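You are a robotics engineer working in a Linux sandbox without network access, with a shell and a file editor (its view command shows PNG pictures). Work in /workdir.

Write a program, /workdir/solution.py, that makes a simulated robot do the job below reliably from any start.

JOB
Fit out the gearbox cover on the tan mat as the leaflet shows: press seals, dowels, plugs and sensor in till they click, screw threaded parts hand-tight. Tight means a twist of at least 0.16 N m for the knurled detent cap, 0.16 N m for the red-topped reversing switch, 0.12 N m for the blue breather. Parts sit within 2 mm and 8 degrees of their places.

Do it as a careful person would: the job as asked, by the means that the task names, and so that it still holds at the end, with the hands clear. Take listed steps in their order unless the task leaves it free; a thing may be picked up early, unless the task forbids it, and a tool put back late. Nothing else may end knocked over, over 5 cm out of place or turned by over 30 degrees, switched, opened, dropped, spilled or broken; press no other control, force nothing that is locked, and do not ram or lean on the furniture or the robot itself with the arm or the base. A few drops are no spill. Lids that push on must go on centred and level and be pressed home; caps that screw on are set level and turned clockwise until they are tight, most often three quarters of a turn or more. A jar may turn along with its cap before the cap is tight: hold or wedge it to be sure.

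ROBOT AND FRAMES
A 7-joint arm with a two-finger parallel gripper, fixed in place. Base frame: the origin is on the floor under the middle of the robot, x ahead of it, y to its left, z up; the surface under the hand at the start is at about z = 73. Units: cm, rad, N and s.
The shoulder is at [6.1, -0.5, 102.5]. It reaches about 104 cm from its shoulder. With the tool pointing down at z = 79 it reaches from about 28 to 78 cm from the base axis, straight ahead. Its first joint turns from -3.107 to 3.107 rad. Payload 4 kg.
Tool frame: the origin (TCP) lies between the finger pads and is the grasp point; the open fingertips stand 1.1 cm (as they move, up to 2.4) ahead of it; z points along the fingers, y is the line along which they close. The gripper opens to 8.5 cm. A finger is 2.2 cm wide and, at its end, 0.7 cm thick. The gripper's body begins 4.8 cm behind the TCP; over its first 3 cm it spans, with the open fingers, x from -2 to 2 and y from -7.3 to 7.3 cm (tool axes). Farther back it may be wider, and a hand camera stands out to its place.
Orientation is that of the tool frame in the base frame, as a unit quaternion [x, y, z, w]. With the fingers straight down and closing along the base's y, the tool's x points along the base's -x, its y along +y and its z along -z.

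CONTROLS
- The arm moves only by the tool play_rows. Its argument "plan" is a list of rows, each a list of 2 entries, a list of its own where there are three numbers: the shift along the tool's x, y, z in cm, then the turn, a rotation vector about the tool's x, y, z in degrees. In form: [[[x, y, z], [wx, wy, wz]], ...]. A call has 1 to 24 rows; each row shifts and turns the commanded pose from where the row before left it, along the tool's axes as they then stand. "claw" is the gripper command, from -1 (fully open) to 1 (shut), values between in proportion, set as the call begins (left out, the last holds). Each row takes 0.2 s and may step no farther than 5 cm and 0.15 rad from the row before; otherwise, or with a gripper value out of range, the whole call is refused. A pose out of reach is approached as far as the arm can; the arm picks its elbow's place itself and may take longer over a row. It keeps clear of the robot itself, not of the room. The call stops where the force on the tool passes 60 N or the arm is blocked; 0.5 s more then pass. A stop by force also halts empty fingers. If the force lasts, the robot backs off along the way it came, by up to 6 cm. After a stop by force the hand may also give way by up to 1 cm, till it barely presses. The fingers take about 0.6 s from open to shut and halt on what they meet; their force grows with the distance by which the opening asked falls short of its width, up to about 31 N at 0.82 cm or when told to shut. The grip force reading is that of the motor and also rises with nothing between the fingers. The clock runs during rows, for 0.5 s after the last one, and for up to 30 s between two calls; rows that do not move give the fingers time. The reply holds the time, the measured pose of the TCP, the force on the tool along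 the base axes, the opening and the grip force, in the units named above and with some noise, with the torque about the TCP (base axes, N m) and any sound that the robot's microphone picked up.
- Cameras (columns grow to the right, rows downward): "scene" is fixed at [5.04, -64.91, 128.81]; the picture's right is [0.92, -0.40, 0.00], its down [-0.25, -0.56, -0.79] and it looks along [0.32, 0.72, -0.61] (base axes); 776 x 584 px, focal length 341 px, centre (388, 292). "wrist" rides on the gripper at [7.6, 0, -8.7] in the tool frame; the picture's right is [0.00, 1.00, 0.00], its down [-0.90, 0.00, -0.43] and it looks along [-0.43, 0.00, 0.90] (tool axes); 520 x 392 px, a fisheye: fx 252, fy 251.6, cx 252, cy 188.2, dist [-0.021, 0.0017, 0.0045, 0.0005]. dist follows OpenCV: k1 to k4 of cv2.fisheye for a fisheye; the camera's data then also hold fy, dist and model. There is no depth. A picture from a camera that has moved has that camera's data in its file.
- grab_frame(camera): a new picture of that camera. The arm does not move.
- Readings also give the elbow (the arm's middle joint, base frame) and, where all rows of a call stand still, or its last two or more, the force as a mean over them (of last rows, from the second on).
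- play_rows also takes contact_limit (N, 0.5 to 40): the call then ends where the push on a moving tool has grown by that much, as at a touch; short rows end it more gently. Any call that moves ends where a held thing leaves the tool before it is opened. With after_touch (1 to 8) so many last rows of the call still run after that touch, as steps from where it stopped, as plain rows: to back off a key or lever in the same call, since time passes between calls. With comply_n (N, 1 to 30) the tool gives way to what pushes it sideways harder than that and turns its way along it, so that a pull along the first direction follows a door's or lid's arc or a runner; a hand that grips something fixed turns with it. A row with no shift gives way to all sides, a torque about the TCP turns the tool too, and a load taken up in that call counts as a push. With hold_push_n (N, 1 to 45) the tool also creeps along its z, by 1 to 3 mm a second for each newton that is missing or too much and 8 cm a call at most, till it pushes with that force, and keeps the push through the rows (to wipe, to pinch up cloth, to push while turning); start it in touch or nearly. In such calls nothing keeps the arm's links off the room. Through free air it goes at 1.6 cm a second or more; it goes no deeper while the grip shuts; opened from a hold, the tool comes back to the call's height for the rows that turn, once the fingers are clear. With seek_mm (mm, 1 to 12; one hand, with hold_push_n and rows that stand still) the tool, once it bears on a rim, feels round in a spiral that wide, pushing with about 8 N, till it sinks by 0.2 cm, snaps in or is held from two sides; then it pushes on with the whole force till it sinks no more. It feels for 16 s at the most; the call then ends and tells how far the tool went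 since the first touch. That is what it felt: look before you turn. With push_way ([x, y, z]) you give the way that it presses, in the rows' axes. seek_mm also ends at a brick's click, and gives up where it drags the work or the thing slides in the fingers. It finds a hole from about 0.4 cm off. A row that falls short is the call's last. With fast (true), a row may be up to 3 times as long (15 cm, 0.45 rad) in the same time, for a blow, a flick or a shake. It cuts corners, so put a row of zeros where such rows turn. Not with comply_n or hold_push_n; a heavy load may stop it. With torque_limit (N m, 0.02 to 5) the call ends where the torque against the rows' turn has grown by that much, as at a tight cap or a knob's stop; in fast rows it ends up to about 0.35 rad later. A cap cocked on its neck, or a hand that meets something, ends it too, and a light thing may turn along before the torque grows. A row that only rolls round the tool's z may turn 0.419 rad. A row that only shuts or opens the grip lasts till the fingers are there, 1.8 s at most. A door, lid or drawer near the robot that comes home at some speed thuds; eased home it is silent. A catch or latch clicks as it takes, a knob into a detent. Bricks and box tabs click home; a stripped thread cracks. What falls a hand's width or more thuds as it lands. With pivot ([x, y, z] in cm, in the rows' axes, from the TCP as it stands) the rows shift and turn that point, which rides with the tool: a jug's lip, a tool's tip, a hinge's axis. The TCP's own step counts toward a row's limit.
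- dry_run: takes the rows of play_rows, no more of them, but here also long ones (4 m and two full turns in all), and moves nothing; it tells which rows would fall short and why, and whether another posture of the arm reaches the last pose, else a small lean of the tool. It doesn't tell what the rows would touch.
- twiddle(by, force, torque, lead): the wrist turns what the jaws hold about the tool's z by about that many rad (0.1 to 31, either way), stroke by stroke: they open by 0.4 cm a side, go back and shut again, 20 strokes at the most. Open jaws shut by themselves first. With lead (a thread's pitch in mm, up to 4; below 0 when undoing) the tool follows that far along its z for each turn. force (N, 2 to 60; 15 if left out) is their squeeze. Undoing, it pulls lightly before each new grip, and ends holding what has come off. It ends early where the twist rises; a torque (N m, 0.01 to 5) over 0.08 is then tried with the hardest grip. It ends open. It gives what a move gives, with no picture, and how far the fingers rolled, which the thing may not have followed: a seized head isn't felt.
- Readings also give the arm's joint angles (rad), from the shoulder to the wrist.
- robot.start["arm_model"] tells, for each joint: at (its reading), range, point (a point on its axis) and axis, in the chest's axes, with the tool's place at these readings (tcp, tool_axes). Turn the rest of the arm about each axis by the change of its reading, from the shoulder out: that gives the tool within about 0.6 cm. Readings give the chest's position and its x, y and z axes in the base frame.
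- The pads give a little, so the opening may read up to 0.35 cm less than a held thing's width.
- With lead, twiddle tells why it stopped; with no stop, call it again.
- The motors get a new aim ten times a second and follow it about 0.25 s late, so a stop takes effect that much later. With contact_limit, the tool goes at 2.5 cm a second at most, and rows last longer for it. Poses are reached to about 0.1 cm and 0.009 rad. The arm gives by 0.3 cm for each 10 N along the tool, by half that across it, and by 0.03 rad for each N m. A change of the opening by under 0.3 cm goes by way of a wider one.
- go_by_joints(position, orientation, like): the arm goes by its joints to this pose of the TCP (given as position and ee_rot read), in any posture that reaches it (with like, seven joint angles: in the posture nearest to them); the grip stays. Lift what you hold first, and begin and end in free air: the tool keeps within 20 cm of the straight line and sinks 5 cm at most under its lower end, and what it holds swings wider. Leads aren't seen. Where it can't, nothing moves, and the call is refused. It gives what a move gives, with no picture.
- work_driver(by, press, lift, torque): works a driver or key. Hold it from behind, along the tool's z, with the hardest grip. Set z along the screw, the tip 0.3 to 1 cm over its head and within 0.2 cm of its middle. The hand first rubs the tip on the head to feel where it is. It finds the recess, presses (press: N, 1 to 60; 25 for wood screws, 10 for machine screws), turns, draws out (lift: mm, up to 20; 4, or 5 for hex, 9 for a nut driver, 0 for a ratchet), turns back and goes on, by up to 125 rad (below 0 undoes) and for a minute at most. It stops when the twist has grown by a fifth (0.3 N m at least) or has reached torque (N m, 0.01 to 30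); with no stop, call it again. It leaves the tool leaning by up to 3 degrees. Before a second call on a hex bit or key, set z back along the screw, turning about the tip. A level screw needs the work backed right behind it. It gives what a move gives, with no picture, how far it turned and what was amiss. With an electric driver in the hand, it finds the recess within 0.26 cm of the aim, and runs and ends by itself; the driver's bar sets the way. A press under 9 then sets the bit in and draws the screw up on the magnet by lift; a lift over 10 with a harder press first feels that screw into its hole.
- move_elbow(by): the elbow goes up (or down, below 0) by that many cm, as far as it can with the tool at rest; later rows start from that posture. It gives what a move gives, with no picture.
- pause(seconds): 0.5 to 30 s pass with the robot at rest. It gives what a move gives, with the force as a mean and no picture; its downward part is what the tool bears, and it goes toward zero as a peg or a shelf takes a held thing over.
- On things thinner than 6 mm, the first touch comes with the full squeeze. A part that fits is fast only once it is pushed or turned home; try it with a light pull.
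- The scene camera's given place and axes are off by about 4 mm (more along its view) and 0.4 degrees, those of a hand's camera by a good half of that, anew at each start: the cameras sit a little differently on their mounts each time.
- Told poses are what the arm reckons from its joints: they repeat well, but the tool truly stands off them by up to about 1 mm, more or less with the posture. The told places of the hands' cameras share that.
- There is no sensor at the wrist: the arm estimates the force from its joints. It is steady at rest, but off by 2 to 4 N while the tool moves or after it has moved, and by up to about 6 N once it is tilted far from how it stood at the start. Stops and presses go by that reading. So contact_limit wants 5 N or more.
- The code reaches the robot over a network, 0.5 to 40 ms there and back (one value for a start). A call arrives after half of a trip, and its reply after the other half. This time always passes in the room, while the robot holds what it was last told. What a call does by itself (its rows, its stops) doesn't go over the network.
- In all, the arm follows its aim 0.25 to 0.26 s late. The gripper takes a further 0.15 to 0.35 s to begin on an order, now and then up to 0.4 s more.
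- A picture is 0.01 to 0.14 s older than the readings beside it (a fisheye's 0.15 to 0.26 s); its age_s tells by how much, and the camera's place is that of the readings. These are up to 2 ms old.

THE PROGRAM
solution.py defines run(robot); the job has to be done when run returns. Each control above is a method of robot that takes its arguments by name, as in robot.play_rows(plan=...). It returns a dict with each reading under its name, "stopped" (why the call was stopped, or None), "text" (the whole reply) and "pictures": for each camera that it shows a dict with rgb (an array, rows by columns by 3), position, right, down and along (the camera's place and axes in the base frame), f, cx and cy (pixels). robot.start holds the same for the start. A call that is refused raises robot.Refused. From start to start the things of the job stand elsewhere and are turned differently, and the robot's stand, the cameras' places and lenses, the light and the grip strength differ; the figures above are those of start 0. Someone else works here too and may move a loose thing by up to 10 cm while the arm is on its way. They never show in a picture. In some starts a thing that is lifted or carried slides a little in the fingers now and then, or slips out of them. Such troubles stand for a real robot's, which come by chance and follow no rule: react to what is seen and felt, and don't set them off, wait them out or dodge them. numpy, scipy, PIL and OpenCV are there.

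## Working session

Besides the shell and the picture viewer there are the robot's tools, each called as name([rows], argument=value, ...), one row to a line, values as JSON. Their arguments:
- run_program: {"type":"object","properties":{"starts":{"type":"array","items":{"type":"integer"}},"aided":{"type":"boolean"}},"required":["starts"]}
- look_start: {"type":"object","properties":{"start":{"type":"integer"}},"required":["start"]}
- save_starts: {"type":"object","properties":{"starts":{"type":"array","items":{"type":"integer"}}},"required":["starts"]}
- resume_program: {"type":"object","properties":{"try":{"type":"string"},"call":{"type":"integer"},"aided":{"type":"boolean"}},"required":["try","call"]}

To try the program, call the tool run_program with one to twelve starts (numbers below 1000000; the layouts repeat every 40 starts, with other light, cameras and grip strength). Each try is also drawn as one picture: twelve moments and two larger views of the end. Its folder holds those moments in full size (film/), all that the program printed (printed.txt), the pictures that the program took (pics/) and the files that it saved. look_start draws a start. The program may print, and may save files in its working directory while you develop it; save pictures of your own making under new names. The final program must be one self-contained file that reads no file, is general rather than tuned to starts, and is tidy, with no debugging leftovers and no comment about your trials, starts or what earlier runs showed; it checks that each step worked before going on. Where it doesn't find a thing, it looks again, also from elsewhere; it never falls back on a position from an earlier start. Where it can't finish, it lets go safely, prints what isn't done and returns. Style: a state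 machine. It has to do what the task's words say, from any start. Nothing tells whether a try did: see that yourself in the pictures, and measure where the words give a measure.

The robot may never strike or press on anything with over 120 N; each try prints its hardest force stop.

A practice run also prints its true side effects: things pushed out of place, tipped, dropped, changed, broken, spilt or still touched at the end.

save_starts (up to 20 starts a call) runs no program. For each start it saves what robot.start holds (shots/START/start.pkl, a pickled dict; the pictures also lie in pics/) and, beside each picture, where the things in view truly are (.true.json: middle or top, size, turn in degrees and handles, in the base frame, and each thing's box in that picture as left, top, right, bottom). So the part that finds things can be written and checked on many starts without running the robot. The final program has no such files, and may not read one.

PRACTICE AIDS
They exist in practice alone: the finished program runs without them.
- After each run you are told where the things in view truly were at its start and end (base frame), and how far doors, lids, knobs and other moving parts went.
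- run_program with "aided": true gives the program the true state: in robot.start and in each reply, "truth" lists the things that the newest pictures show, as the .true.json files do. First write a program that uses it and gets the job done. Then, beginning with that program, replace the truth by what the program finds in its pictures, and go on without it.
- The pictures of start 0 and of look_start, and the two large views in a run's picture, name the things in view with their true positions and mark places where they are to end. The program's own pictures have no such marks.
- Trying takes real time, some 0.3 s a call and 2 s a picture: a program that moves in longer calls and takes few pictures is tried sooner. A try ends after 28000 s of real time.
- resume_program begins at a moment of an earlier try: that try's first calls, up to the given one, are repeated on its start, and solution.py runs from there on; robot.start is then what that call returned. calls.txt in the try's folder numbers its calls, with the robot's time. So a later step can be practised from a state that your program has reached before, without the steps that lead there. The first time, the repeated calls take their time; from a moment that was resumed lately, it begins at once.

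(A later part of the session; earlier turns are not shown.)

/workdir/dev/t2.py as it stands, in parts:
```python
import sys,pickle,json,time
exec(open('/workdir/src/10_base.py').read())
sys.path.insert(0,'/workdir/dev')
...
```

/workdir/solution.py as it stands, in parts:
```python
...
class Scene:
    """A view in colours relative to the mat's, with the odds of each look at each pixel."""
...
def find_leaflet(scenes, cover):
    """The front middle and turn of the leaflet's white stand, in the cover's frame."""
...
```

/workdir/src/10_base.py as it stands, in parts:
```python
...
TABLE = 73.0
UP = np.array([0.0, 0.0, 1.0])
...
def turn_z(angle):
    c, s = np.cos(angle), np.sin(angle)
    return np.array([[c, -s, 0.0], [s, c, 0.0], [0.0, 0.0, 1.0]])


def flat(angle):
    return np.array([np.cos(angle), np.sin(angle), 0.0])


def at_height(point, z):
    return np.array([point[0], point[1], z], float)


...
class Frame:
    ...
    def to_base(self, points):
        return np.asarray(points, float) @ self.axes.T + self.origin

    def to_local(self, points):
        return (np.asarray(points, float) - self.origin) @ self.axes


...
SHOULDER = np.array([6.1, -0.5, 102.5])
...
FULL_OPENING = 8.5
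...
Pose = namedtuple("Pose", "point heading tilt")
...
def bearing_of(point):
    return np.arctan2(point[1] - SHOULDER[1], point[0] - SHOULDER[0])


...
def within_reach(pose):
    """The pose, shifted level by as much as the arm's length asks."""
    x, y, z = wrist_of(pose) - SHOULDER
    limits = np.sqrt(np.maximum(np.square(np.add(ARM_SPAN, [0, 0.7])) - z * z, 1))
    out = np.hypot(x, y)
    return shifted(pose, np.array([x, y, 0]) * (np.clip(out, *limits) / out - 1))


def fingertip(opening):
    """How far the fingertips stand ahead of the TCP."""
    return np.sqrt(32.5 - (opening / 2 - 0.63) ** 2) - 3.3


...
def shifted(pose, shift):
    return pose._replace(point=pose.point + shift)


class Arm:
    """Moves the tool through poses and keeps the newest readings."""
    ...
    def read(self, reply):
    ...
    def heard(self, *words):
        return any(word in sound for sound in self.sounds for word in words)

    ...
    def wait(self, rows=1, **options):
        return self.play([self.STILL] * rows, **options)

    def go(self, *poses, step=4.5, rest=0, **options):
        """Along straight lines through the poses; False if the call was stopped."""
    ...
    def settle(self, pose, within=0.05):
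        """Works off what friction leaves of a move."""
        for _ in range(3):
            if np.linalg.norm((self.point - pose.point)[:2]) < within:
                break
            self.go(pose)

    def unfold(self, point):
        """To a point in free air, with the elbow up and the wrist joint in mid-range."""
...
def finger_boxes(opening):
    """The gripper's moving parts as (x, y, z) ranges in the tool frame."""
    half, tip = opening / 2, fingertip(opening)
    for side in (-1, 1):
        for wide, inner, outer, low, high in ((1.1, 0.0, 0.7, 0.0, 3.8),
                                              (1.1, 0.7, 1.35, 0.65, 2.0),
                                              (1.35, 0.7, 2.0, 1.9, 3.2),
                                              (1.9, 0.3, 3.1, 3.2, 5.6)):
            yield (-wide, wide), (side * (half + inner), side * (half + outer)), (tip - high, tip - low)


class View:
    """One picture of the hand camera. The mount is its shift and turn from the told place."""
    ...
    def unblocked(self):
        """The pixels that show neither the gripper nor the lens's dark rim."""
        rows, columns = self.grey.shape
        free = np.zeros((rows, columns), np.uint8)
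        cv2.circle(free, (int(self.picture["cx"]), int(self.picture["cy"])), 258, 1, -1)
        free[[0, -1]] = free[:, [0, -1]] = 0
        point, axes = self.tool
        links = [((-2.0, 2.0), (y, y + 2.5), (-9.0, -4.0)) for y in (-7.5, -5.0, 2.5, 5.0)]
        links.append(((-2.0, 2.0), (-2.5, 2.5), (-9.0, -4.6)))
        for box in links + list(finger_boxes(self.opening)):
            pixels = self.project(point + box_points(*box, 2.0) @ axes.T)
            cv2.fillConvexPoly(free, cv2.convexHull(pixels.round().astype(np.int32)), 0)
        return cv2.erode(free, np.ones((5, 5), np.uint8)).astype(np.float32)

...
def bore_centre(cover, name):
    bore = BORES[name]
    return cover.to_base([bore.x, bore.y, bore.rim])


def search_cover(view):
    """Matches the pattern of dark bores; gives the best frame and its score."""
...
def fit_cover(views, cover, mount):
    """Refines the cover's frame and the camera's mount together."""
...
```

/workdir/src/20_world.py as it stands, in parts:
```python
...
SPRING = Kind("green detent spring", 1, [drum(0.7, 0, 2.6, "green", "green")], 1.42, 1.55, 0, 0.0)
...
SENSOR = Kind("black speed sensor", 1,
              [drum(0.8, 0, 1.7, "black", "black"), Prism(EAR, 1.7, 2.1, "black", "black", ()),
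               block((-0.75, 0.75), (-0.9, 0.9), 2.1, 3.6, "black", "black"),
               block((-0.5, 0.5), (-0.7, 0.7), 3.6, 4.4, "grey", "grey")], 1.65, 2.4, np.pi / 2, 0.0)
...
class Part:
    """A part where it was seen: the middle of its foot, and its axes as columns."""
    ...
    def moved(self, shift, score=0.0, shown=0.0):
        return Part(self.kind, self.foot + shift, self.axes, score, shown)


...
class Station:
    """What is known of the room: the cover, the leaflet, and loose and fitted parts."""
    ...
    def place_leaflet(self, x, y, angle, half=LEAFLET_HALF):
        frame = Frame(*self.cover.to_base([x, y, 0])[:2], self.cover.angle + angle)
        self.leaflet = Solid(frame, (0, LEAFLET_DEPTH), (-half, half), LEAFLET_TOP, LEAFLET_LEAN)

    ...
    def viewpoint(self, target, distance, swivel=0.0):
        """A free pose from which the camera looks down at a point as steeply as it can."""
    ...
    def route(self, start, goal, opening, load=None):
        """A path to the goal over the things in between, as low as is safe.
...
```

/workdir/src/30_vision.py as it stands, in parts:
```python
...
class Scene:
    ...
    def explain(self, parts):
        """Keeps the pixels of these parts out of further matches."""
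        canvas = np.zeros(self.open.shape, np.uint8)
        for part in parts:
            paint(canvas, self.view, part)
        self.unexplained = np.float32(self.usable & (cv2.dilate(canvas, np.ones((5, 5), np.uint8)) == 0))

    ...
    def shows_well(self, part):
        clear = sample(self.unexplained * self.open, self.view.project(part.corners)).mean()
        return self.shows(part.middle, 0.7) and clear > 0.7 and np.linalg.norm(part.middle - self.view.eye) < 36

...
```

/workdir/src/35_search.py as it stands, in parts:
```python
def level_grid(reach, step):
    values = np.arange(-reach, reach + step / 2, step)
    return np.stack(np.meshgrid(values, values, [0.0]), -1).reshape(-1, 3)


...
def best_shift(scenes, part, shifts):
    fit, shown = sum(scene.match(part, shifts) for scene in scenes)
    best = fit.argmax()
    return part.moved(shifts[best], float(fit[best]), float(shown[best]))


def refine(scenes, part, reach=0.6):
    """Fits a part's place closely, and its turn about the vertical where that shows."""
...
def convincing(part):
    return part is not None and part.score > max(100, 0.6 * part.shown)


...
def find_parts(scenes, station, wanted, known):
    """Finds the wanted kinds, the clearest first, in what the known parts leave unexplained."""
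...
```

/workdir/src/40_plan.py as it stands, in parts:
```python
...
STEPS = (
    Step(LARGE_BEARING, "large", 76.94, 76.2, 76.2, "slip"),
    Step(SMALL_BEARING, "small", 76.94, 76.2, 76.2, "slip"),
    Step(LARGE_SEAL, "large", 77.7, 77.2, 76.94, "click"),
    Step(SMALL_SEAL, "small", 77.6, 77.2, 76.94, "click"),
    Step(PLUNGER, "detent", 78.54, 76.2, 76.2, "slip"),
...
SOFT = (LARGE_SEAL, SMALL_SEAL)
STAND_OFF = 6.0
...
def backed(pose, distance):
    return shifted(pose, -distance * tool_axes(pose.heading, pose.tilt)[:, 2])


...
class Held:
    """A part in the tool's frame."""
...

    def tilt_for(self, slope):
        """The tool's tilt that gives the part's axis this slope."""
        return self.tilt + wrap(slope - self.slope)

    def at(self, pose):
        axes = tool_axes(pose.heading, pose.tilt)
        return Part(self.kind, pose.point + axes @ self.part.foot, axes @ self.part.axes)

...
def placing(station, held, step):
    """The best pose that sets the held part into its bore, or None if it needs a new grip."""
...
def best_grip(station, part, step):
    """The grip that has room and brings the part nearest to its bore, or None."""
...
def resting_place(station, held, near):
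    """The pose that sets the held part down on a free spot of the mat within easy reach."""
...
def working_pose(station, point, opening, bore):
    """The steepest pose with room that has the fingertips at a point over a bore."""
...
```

View /tmp/a.png

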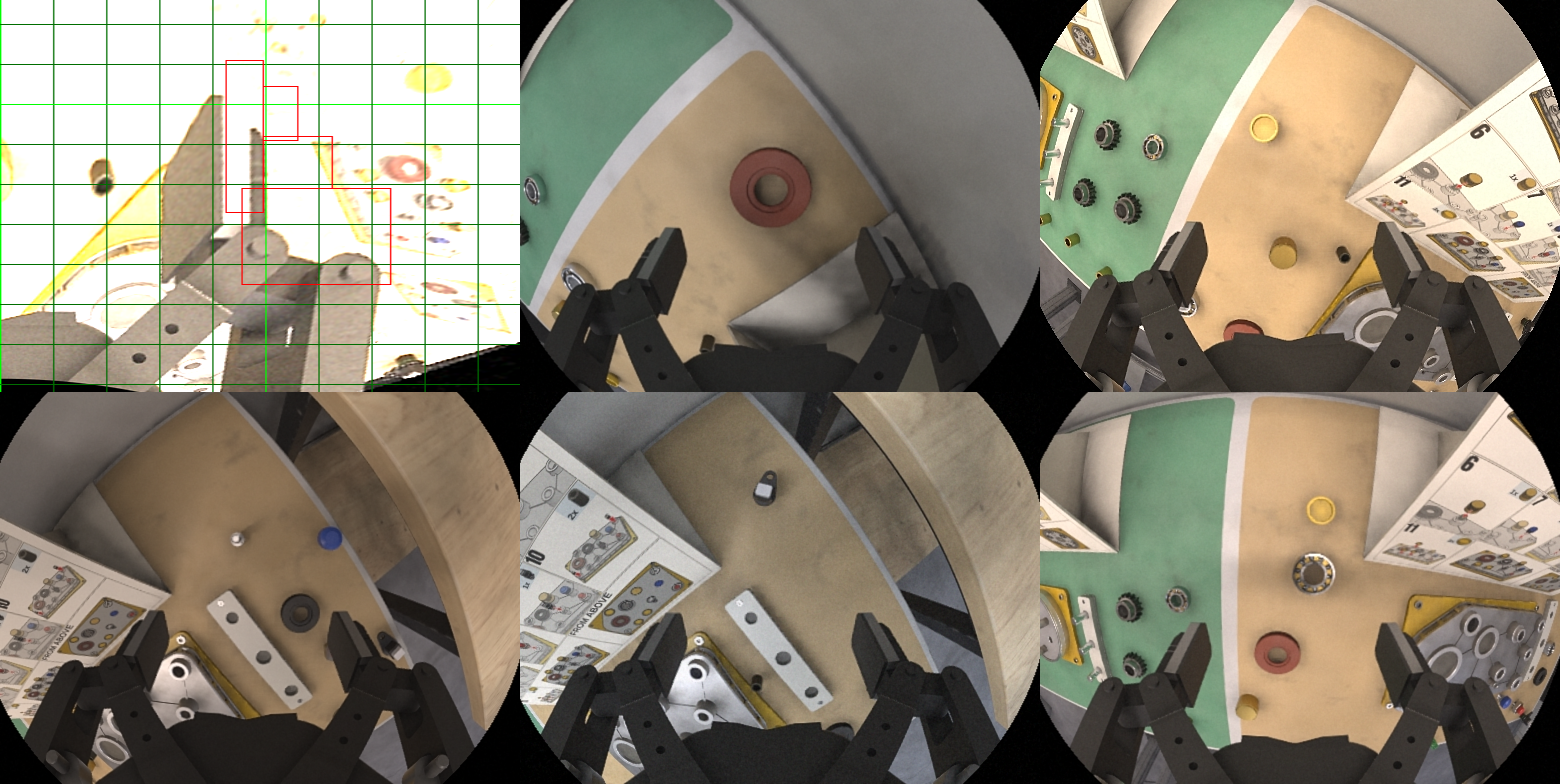

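```bash
cd /workdir && python3 - <<'E'
s=open('/workdir/src/10_base.py').read()
s=s.replace('''                                              (1.35, 0.7, 2.0, 1.9, 3.2),
                                              (1.9, 0.3, 3.1, 3.2, 5.6)):''','''                                              (1.2, 0.7, 1.9, 2.0, 3.2),
                                              (1.35, 0.7, 2.5, 3.2, 4.4),
                                              (1.95, 0.1, 1.4, 3.85, 5.3)):''')
s=s.replace('''        links = [((-2.0, 2.0), (y, y + 2.5), (-9.0, -4.0)) for y in (-7.5, -5.0, 2.5, 5.0)]
        links.append(((-2.0, 2.0), (-2.5, 2.5), (-9.0, -4.6)))
''','''        knuckle = fingertip(self.opening) - 4.3
        links = [((-2.0, 2.0), (y, y + 2.5), (-9.0, knuckle)) for y in (-7.5, -5.0, 2.5, 5.0)]
        links.append(((-2.0, 2.0), (-2.5, 2.5), (-9.0, -4.6)))
''')
open('/workdir/src/10_base.py','w').write(s)
E
cat > src/50_job.py <<'E'


# ---------------------------------------------------------------- the job

COVER_VIEWS = (((-2, 0, 77), 21, -1.5), ((-2, 0, 77), 27, 0.0), ((-2, 0, 77), 21, 1.5))
MAT_VIEWS = tuple(((x, y, TABLE), 28, 0.0) for x, y in ((16, 30), (-10, 26), (-15, 0), (-10, -26), (14, -29)))
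CLOSE_VIEWS = tuple(((x, y, TABLE), 22, swivel) for x, y, swivel in (
    (22, 30, -0.4), (6, 28, 0.5), (-12, 30, 0.5), (-14, 12, -0.8), (-14, -8, 0.8), (-14, -28, -0.5),
    (0, -17, 0.6), (4, -30, -0.5), (22, -29, 0.4), (10, -7, 0.0), (10, 8, 0.0)))
TOUCH = 6
PRESSES = (14, 26, 40)
MAX_TRIES = 12


class Job:
    """A state machine: each state does one thing, checks it and returns the next state."""

    def __init__(self, robot):
        self.robot, self.arm = robot, Arm(robot)
        self.mount = np.zeros(6)
        self.station = None
        self.todo, self.undone = list(STEPS), []
        self.step = self.part = self.held = None
        self.tries = 0

    def run(self):
        state = self.find_cover
        while state:
            try:
                state = state()
            except self.robot.Refused as refusal:
                state = self.recover(refusal)

    # ------------------------------------------------------------ tools of the states

    def look(self):
        return View(self.robot.grab_frame(camera="wrist")["pictures"]["wrist"], self.arm, self.mount)

    def move(self, *poses, **options):
        """A move through free air, taken up again once if it is stopped with an empty hand."""
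        return self.arm.go(*poses, **options) or (not self.held and self.arm.go(poses[-1], **options))

    def travel(self, goal, opening=None, rest=0):
        load = self.held.part.corners if self.held else None
        path = self.station.route(self.arm.pose, goal, max(self.arm.opening, opening or 0), load)
        return self.move(*path, opening=opening, rest=rest) and np.linalg.norm(self.arm.point - goal.point) < 0.6

    def tour(self, sights):
        """Pictures of points in the cover's frame, each from a distance and with a swivel."""
        views = []
        for point, distance, swivel in sights:
            pose = self.station.viewpoint(self.station.cover.to_base(point), distance, swivel)
            if pose:
                self.travel(pose, FULL_OPENING, rest=2)
                views.append(self.look())
        return views

    def missing(self):
        """The kinds that are still needed and whose place is not known."""
        kinds = [step.kind for step in self.todo]
        for part in self.station.loose:
            if part.kind in kinds:
                kinds.remove(part.kind)
        return kinds

    def review(self, scenes):
        """Forgets the loose parts that are no longer where they were; True if all are there."""
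        loose, gone = self.station.loose, []
        for part in loose:
            for scene in scenes:
                scene.explain([other for other in loose if other is not part])
            near = [scene for scene in scenes if scene.shows_well(part)]
            if near and not convincing(best_shift(near, part, level_grid(0.4, 0.1))):
                gone.append(part)
        self.station.loose = [part for part in loose if part not in gone]
        return not gone

    def take_stock(self, views):
        scenes = [Scene(view, self.station) for view in views]
        self.review(scenes)
        self.station.loose += find_parts(scenes, self.station, self.missing(), self.station.loose)

    def holding(self):
        return self.arm.opening > 0.5 * self.held.kind.width and not self.arm.heard("thud")

    def foot_height(self):
        return self.held.at(self.arm.pose).foot[2]

    def feel_down(self, pose, depth, force, step=0.2):
        """From a pose straight down till the push has grown by the force; True at a touch."""
        return not self.arm.go(shifted(pose, -depth * UP), step=step, contact_limit=force)

    def let_go(self, play=0.9):
        """Opens a little and draws the hand back."""
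        self.arm.wait(3, opening=self.held.kind.width + play if self.held else None)
        self.held = None
        self.move(backed(self.arm.pose, 1.5), within_reach(backed(self.arm.pose, 4)), step=2.0)

    # ------------------------------------------------------------ getting to know the station

    def find_cover(self):
        arm = self.arm
        cover, score = search_cover(View(self.robot.start["pictures"]["wrist"], arm, self.mount))
        first = bearing_of(cover.origin) if score > 0.5 else 0.4
        arm.go(within_reach(arm.pose._replace(point=at_height(arm.point, 110))), opening=FULL_OPENING)
        arm.unfold(at_height(SHOULDER + 40 * flat(first), 110))
        for bearing in first + np.array([0, -0.5, -1.0, -1.5, 0.5, 1.0]):
            arm.go(Pose(at_height(SHOULDER + 54 * flat(bearing), 106), bearing, 0.25), rest=2)
            view = self.look()
            cover, score = search_cover(view)
            if score > 0.6:
                cover, self.mount, _ = fit_cover([view], cover, self.mount)
                self.station = Station(cover)
                return self.survey
        return self.finish

    def survey(self):
        views = self.tour(COVER_VIEWS + MAT_VIEWS)
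        cover, self.mount, error = fit_cover(views, self.station.cover, self.mount)
        if error > 0.5:
            self.tries += 1
            return self.find_cover if self.tries < 3 else self.finish
        self.station = Station(cover)
        leaflet = find_leaflet([Scene(view, self.station) for view in views], cover)
        if leaflet:
            self.station.place_leaflet(*leaflet)
        self.take_stock(views)
        if self.missing():
            self.take_stock(self.tour(CLOSE_VIEWS))
        return self.next_step

    def search(self):
        """Looks for what has gone: round the place where the hand is, then ever more widely."""
        x, y, _ = self.station.cover.to_local(self.arm.point)
        round_here = [((x, y, TABLE), 25, swivel) for swivel in (-0.9, 0.9)]
        for sights in (round_here, COVER_VIEWS + MAT_VIEWS, CLOSE_VIEWS):
            self.take_stock(self.tour(sights))
            if not self.missing():
                break
        if not any(part.kind is self.step.kind for part in self.station.loose):
            return self.give_up("it was not found")
        return self.approach

    # ------------------------------------------------------------ one step of the leaflet

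    def next_step(self):
        if not self.todo:
            return self.finish
        self.step, self.tries = self.todo[0], 0
        if any(step.bore == self.step.bore for step, _ in self.undone):
            return self.give_up("the part below it is not in")
        if max(abs(self.arm.joints[2]), abs(self.arm.joints[4])) > 0.5:
            rest = at_height(SHOULDER + 42 * flat(bearing_of(self.station.cover.origin)), 104)
            self.travel(Pose(rest, self.arm.pose.heading, 0.0))
            self.arm.unfold(rest)
        return self.approach

    def approach(self):
        """Chooses a part and a grip, and looks at the part from just before the grip."""
        self.tries += 1
        if self.tries > MAX_TRIES:
            return self.give_up("it took too many tries")
        station = self.station
        parts = [part for part in station.loose if part.kind is self.step.kind]
        if not parts:
            return self.search
        grips = [(best_grip(station, part, self.step), part) for part in parts]
        if not any(grip for grip, _ in grips):
            return self.give_up("the hand has no room to take it")
        grip, part = min((option for option in grips if option[0]), key=lambda option: option[0].cost)
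        self.travel(backed(grip.pose, STAND_OFF), grip.opening, rest=2)
        scene = Scene(self.look(), station)
        scene.explain([other for other in station.loose if other is not part])
        seen = refine([scene], part)
        station.loose.remove(part)
        if not convincing(seen):
            return self.search
        station.loose.append(seen)
        if not self.review([scene]):
            return self.search
        self.part, self.grip = seen, best_grip(station, seen, self.step)
        if not self.grip or np.linalg.norm(seen.middle - part.middle) > 0.55:
            return self.approach
        return self.pick

    def pick(self):
        arm, part, grip = self.arm, self.part, self.grip
        self.travel(backed(grip.pose, 4), grip.opening)
        arm.go(backed(grip.pose, 2.2), step=2.0)
        if not arm.go(grip.pose, step=0.5, contact_limit=10):
            self.let_go()
            return self.approach
        arm.settle(grip.pose)
        arm.sounds.clear()
        arm.wait(3, opening=grip.width - 0.6 if part.kind in SOFT else 0.0)
        self.held = Held(part, arm.pose)
        self.station.loose.remove(part)
        if abs(arm.opening - grip.width) > (0.8 if part.kind in SOFT or not part.upright else 0.35):
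            self.held = None
            arm.wait(3, opening=grip.opening)
            self.let_go()
            return self.search
        self.held.centre()
        arm.go(shifted(arm.pose, 1.0 * UP), within_reach(shifted(arm.pose, 3.0 * UP)), step=1.0)
        if not self.holding():
            return self.lost
        return self.carry if placing(self.station, self.held, self.step) else self.set_down

    def set_down(self):
        """Puts the part on a free spot, standing if it can, to take it again with a better grip."""
        pose = resting_place(self.station, self.held, self.part.foot)
        self.travel(within_reach(shifted(pose, 2.5 * UP)))
        if not self.holding():
            return self.lost
        self.arm.go(shifted(pose, 0.6 * UP), step=1.0)
        self.feel_down(pose, 0.0 if self.held.kind in SOFT else 0.15, 5, step=0.1)
        part = self.held.at(pose)
        self.let_go(1.2)
        if part.upright:
            self.station.loose.append(part)
            return self.approach
        return self.search

    def lost(self):
        self.held = None
        self.arm.wait(5)
        self.move(within_reach(shifted(self.arm.pose, 3 * UP)))
        return self.search

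    def carry(self):
        """Takes the part to just above its bore."""
        step = self.step
        self.target = placing(self.station, self.held, step)
        self.travel(within_reach(shifted(self.target, (step.entry - step.set + 2.5) * UP)), rest=1)
        return self.set_in if self.holding() else self.lost

    def set_in(self):
        """Lowers the part into its bore, feeling for the bore if it lands on the rim."""
        arm, step, target = self.arm, self.step, self.target
        above = shifted(target, (step.entry - step.set + 0.35) * UP)
        arm.go(above, step=1.0)
        arm.settle(above)
        if not self.holding():
            return self.lost
        self.feel_down(target, 0.3 if step.finish == "screw" else 0.0, TOUCH, step=0.15)
        if self.foot_height() > step.set + 0.25 and step.kind not in SOFT:
            down = -UP @ arm.axes
            arm.wait(2, hold_push_n=9, seek_mm=6, push_way=down.tolist())
            if self.foot_height() > step.set + 0.25:
                arm.go(within_reach(shifted(above, 2.5 * UP)), step=1.0)
                return self.set_down if self.holding() else self.lost
        if step.finish == "screw":
            return self.screw
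        self.let_go(0.7)
        return self.press

    def press(self):
        """Presses the part home with the fingertips and checks its height by touch."""
        arm, step = self.arm, self.step
        if step.kind is SPRING:
            return self.done
        top = at_height(bore_centre(self.station.cover, step.bore), step.seat + step.kind.stack[-1].high)
        opening = max(step.kind.width - 1.6, 0.0) if step.kind.width > 2 else 0.0
        pose = working_pose(self.station, top, opening, step.bore)
        above = shifted(pose, (step.set - step.seat + 0.7) * UP)
        arm.go(within_reach(shifted(arm.pose._replace(point=above.point), 1.5 * UP)))
        self.move(within_reach(shifted(above, 1.5 * UP)), above, opening=opening)
        arm.settle(above, 0.1)
        for force in PRESSES if step.finish == "click" else (TOUCH,):
            touched = self.feel_down(pose, 0.25 + 0.035 * force, force, step=0.12)
            height = arm.point[2] - pose.point[2]
            clicked = step.finish != "click" or arm.heard("snap", "click")
            arm.go(shifted(pose, (max(height, 0) + 0.3) * UP))
            if clicked:
                break
        self.move(within_reach(backed(above, 3)))
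        if touched and clicked and abs(height) < 0.25:
            return self.done
        return self.give_up(f"it stands {height:.2f} cm off its seat" if clicked else "it did not click")

    def screw(self):
        arm, step = self.arm, self.step
        for _ in range(2):
            arm.read(self.robot.twiddle(by=24.0, lead=1.5, torque=step.twist))
            if arm.stopped:
                break
        tight, height = "torque asked" in (arm.stopped or ""), self.foot_height() - step.seat
        self.held = None
        self.let_go()
        if tight and abs(height) < 0.3:
            return self.done
        return self.give_up(f"it stopped {height:.2f} cm off its seat")

    def done(self):
        step, cover = self.todo.pop(0), self.station.cover
        foot = at_height(bore_centre(cover, step.bore), step.seat)
        self.station.fitted.append(Part(step.kind, foot, turn_z(cover.angle + np.pi)))
        return self.next_step

    # ------------------------------------------------------------ ending

    def give_up(self, why):
        self.undone.append((self.todo.pop(0), why))
        return self.next_step

    def recover(self, refusal):
        print("refused", refusal)
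        return None

    def finish(self):
        self.arm.go(within_reach(self.arm.pose._replace(point=at_height(self.arm.point, max(self.arm.point[2], 95)))))
        for step, why in self.undone + [(step, "the cover was not found") for step in self.todo]:
            print(f"Not done: {step.kind.name} ({step.bore}): {why}.")
        if not self.undone and not self.todo:
            print("All parts are fitted.")


def run(robot):
    Job(robot).run()
E
python3 - <<'E'
p=open('/workdir/src/40_plan.py').read()
p=p.replace('''    def tilt_for(self''','''    def centre(self):
        """The closing jaws have brought its axis between them."""
        self.part = self.part.moved([0, -self.part.middle[1], 0])

    def tilt_for(self''')
open('/workdir/src/40_plan.py','w').write(p)
E
cat > dev/trace.py <<'E'


# ---- development tracing (not part of the final program)
import pickle as _pk, time as _tm, traceback as _tb
_LOG = open('log.txt', 'w', buffering=1); _PICS = []
def _log(*a): print(*a, file=_LOG)
class _Spy:
    def __init__(s, robot): s.r = robot; s.start = robot.start; s.Refused = robot.Refused; s.n = 0; s.job = None; s.t = 0
    def __getattr__(s, name):
        f = getattr(s.r, name)
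        def call(**k):
            s.n += 1; o = f(**k); s.t = o.get('t', s.t)
            if name == 'grab_frame':
                j = s.job; _PICS.append(dict(tag=j.state, n=s.n, pic=o['pictures']['wrist'], point=j.arm.point, axes=j.arm.axes, opening=j.arm.opening, truth=o.get('truth'), step=j.step and (j.step.kind.name, j.step.bore),
                    loose=j.station and [(p.kind.name, p.foot, p.axes) for p in j.station.loose], fitted=j.station and [(p.kind.name, p.foot, p.axes) for p in j.station.fitted], held=j.held and (j.held.part.foot, j.held.part.axes)))
                _log(f'   {s.n} picture {len(_PICS)-1}'); s.truth = o.get('truth')
            else:
                extra = [l for l in o['text'].split('\n') if l.startswith(('heard', 'stopped', 'the tool went', 'fingers rolled', 'strokes'))]
                opts = {a: (round(b, 2) if isinstance(b, float) else b) for a, b in k.items() if a not in ('plan', 'like', 'position', 'orientation', 'push_way')}
                _log(f"   {s.n} t{s.t:.0f} {name if name != 'play_rows' else len(k['plan'])} {opts or ''} p{o['position']} f{np.round(o['contact_force']).astype(int).tolist()} w{o['grip_width']} g{o['grip_force']:.0f} {' | '.join(extra)[:170]}")
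            return o
        return call
def _truth(job, spy, tag):
    if 'truth' not in spy.start or not job.step: return
    job.look(); ts = [t for t in spy.truth if t['name'] == job.step.kind.name]
    if not ts: _log('  TRUTH', tag, 'unseen'); return
    t = min(ts, key=lambda t: np.linalg.norm(np.array(t['centre']) - job.arm.point)); c = np.array(t['centre'])
    if job.step.kind is SENSOR: c = c + 0.8 * flat(np.radians(t['yaw'] + 90))
    s = f"  TRUTH {tag} {t['centre']} yaw {t['yaw']} tilt {t['tilt']} z {t['foot_top_z']} from bore {np.round((c - bore_centre(job.station.cover, job.step.bore))[:2], 2)}"
    if job.held: s += f" in hand off {np.round((c - job.held.at(job.arm.pose).middle) @ job.arm.axes, 2)}"
    _log(s)
def _run(self):
    spy = self.robot; spy.job = self; state = self.find_cover
    try:
        while state:
            self.state = state.__name__; t = _tm.process_time()
            a = self.arm; _log(f"{self.state} {self.step.kind.name + '/' + self.step.bore if self.step else ''} sw {np.degrees(a.pose.heading - bearing_of(a.point)):.0f} tilt {np.degrees(a.pose.tilt):.0f} j {np.round(a.joints, 1).tolist()}")
            if self.state in TRUTH_AT: _truth(self, spy, self.state)
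            if self.state == 'pick': _log(f'  part {self.part.foot.round(2)} axis {self.part.axes[:, 2].round(2)} q {self.part.score / max(self.part.shown, 1):.2f} grip cost {self.grip.cost:.2f} w {self.grip.width} open {self.grip.opening:.1f} tilt {np.degrees(self.grip.pose.tilt):.0f}')
            n = len(self.undone)
            try: state = state()
            except self.robot.Refused as refusal: _log('REFUSED', refusal); state = self.recover(refusal)
            if len(self.undone) > n: _log('GAVE UP', self.undone[-1][1])
            if self.state in ('survey', 'search') and self.station: _log('  missing', [k.name for k in self.missing()], 'odd', [(p.kind.name, p.middle.round(1), p.axes[:, 2].round(2)) for p in self.station.loose if not p.upright])
    except Exception:
        _log(_tb.format_exc()); raise
    finally:
        st = self.station
        _pk.dump(dict(D=_PICS, cover=st and (*st.cover.origin[:2], st.cover.angle), mount=self.mount, leaflet=st and st.leaflet_place), open('data.pkl', 'wb'))
TRUTH_AT = ('carry', 'set_down', 'set_in', 'press', 'done', 'lost')
Job.run = _run
def run(robot):
    Job(_Spy(robot)).run()
E
sed -i 's/        frame = Frame(\*self.cover.to_base(\[x, y, 0\])\[:2\], self.cover.angle + angle)/        self.leaflet_place = x, y, angle, half\n&/' src/20_world.py
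cat > build.sh <<'E'
#!/bin/sh
# build.sh [dev files...]: concatenates the sources (and optional dev add-ons) into solution.py
cd /workdir && cat src/*.py "$@" > solution.py && python3 -c "import solution" && rm -rf __pycache__ && wc -l solution.py
E
chmod +x build.sh && ./build.sh dev/trace.py
```

```text
1476 solution.py
```

run_program(starts=[3,6,17], aided=true)

```text
start 3: the program ran to its end; ended at 648 s after 332 calls; force stops 0; side effects: none; picture: runs/010_start3/film.png
truly, at the start (base frame, cm): large ball bearing middle [60.9, 5.4, 73.8], turned -150.0 degrees; small ball bearing middle [39.5, -28.7, 73.7], turned -177.0 degrees; detent plunger middle [46.9, -50.2, 74.9], turned 158.0 degrees; green detent spring middle [59.1, -36.0, 74.3], turned 111.0 degrees; large oil seal middle [41.8, 15.9, 73.6], turned 32.0 degrees; small oil seal middle [58.0, -52.1, 73.6], turned -88.0 degrees; hollow dowel middle [44.5, -19.1, 74.1], turned -15.0 degrees; hollow dowel middle [40.9, -47.8, 74.1], turned 70.0 degrees; yellow port plug middle [80.8, 5.8, 73.8], turned 72.0 degrees; yellow port plug middle [50.7, 16.7, 73.8], turned -77.0 degrees; yellow port plug middle [43.3, -12.1, 73.8], turned -59.0 degrees; knurled detent cap middle [48.3, 8.1, 74.3], turned 7.0 degrees; black speed sensor middle [38.8, -36.9, 75.2], turned 173.0 degrees; red-topped reversing switch middle [44.6, -38.3, 74.6], turned 152.0 degrees; blue breather middle [62.5, -43.4, 74.7], turned -16.0 degrees; gearbox cover leaflet middle [77.9, -28.0, 86.3], turned -91.0 degrees
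truly, at the end (base frame, cm): large ball bearing middle [57.4, -11.2, 77.0], turned -168.0 degrees; small ball bearing middle [60.6, -18.4, 76.9], turned -124.0 degrees; detent plunger middle [62.2, -24.6, 78.1], turned -174.0 degrees; green detent spring middle [59.1, -36.0, 74.3], turned 111.0 degrees; large oil seal middle [39.0, 10.4, 73.6], turned 30.0 degrees; small oil seal middle [60.6, -18.4, 77.5], turned -75.0 degrees; hollow dowel middle [63.0, -32.7, 77.3], turned -15.0 degrees; hollow dowel middle [51.4, -7.3, 77.3], turned 115.0 degrees; yellow port plug middle [52.0, -18.2, 77.3], turned 33.0 degrees; yellow port plug middle [51.2, -13.0, 77.3], turned -173.0 degrees; yellow port plug middle [63.6, -13.8, 77.3], turned -55.0 degrees; knurled detent cap middle [48.3, 8.1, 74.3], turned 7.0 degrees; black speed sensor middle [54.6, -23.6, 78.6], turned -90.0 degrees; red-topped reversing switch middle [52.0, -31.2, 78.4], turned 152.0 degrees; blue breather middle [58.4, -29.8, 78.8], turned -2.0 degrees; gearbox cover leaflet middle [77.9, -28.0, 86.3], turned -91.0 degrees
Not done: large oil seal (large): it did not click.
Not done: small oil seal (small): it stands -0.02 cm off its seat.
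Not done: detent plunger (detent): it stands -0.03 cm off its seat.
Not done: green detent spring (detent): the part below it is not in.
Not done: knurled detent cap (detent): the part below it is not in.
Not done: black speed sensor (sensor): it stands 0.09 cm off its seat.
Not done: hollow dowel (dowel 2): it stands 0.01 cm off its seat.
Not done: yellow port plug (port 2): it stands -0.01 cm off its seat.

start 6: the program ran to its end; ended at 802 s after 389 calls; force stops 0; side effects: none; picture: runs/010_start6/film.png
truly, at the start (base frame, cm): large ball bearing middle [33.1, 35.6, 73.8], turned -73.0 degrees; small ball bearing middle [56.8, 9.3, 73.7], turned -14.0 degrees; detent plunger middle [68.6, 3.4, 74.9], turned 26.0 degrees; green detent spring middle [51.0, 18.1, 74.3], turned -88.0 degrees; large oil seal middle [40.9, 45.3, 73.6], turned -134.0 degrees; small oil seal middle [67.1, -3.3, 73.6], turned 81.0 degrees; hollow dowel middle [47.8, 43.5, 74.1], turned -5.0 degrees; hollow dowel middle [53.3, 13.3, 74.1], turned 6.0 degrees; yellow port plug middle [50.0, 36.9, 73.8], turned -163.0 degrees; yellow port plug middle [44.6, 25.1, 73.8], turned -164.0 degrees; yellow port plug middle [59.1, 3.0, 73.8], turned 157.0 degrees; knurled detent cap middle [46.1, 49.9, 74.3], turned 139.0 degrees; black speed sensor middle [85.4, 2.8, 75.2], turned 17.0 degrees; red-topped reversing switch middle [94.3, 9.1, 74.6], turned -15.0 degrees; blue breather middle [75.8, -12.2, 74.7], turned 107.0 degrees; bronze planet bush middle [22.6, 43.8, 74.2], turned 170.0 degrees
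truly, at the end (base frame, cm): large ball bearing middle [59.1, 29.1, 77.0], turned -96.0 degrees; small ball bearing middle [66.5, 26.3, 76.9], turned 58.0 degrees; large oil seal middle [59.1, 29.1, 77.5], turned -141.0 degrees; small oil seal middle [66.5, 26.3, 77.5], turned 107.0 degrees; hollow dowel middle [78.3, 17.9, 77.3], turned -40.0 degrees; hollow dowel middle [52.1, 27.7, 77.3], turned 22.0 degrees; yellow port plug middle [60.2, 20.4, 77.3], turned 163.0 degrees; yellow port plug middle [56.0, 23.5, 77.3], turned -171.0 degrees; yellow port plug middle [65.3, 31.7, 77.3], turned -179.0 degrees; knurled detent cap middle [72.0, 23.1, 79.2], turned 111.0 degrees; black speed sensor middle [65.9, 18.4, 78.6], turned -45.0 degrees; red-topped reversing switch middle [69.4, 11.2, 78.4], turned 18.0 degrees; blue breather middle [73.0, 16.7, 78.8], turned 123.0 degrees; gearbox cover leaflet middle [76.9, 41.6, 86.3], turned -46.0 degrees
Not done: large oil seal (large): it stands -0.01 cm off its seat.
Not done: small oil seal (small): it stands -0.01 cm off its seat.
Not done: black speed sensor (sensor): it stands 0.10 cm off its seat.
Not done: hollow dowel (dowel 1): it stands 0.01 cm off its seat.
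Not done: hollow dowel (dowel 2): it stands 0.03 cm off its seat.
Not done: yellow port plug (port 1): it stands 0.01 cm off its seat.

start 17: the program ran to its end; ended at 795 s after 369 calls; force stops 1, the hardest at 60 N; side effects: none; picture: runs/010_start17/film.png
truly, at the start (base frame, cm): large ball bearing middle [36.6, 49.4, 73.8], turned 90.0 degrees; small ball bearing middle [74.5, 4.3, 73.7], turned 76.0 degrees; detent plunger middle [41.2, 19.3, 74.9], turned -157.0 degrees; green detent spring middle [38.2, 23.6, 74.3], turned -21.0 degrees; large oil seal middle [39.7, 61.8, 73.6], turned 46.0 degrees; small oil seal middle [66.0, -0.3, 73.6], turned 65.0 degrees; hollow dowel middle [27.8, 39.0, 74.1], turned -97.0 degrees; hollow dowel middle [52.8, 15.6, 74.1], turned -44.0 degrees; yellow port plug middle [39.5, 28.0, 73.8], turned 136.0 degrees; yellow port plug middle [41.0, 39.1, 73.8], turned -164.0 degrees; yellow port plug middle [27.1, 49.0, 73.8], turned 162.0 degrees; knurled detent cap middle [33.5, 41.8, 74.3], turned 159.0 degrees; black speed sensor middle [54.6, 10.0, 75.2], turned -11.0 degrees; red-topped reversing switch middle [50.2, 19.3, 74.6], turned 167.0 degrees; blue breather middle [62.8, 9.6, 74.7], turned 72.0 degrees
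truly, at the end (base frame, cm): large ball bearing middle [52.1, 36.2, 77.0], turned 69.0 degrees; small ball bearing middle [59.4, 33.3, 76.9], turned 121.0 degrees; large oil seal middle [52.1, 36.2, 77.5], turned -39.0 degrees; small oil seal middle [59.4, 33.4, 77.5], turned 109.0 degrees; hollow dowel middle [71.2, 25.0, 77.3], turned -137.0 degrees; hollow dowel middle [45.0, 34.7, 77.3], turned -17.0 degrees; yellow port plug middle [58.3, 38.7, 77.3], turned 163.0 degrees; yellow port plug middle [53.2, 27.4, 77.3], turned 77.0 degrees; yellow port plug middle [48.9, 30.5, 77.3], turned 101.0 degrees; knurled detent cap middle [64.9, 30.1, 79.2], turned 137.0 degrees; black speed sensor middle [58.8, 25.4, 78.6], turned -45.0 degrees; red-topped reversing switch middle [62.4, 18.2, 78.4], turned -155.0 degrees; blue breather middle [65.9, 23.7, 78.8], turned 89.0 degrees; gearbox cover leaflet middle [71.7, 45.5, 86.3], turned -45.0 degrees
Not done: large oil seal (large): it stands 0.01 cm off its seat.
Not done: hollow dowel (dowel 1): it stands 0.00 cm off its seat.
Not done: hollow dowel (dowel 2): it stands 0.01 cm off its seat.
Not done: yellow port plug (port 1): it stands 0.03 cm off its seat.
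```

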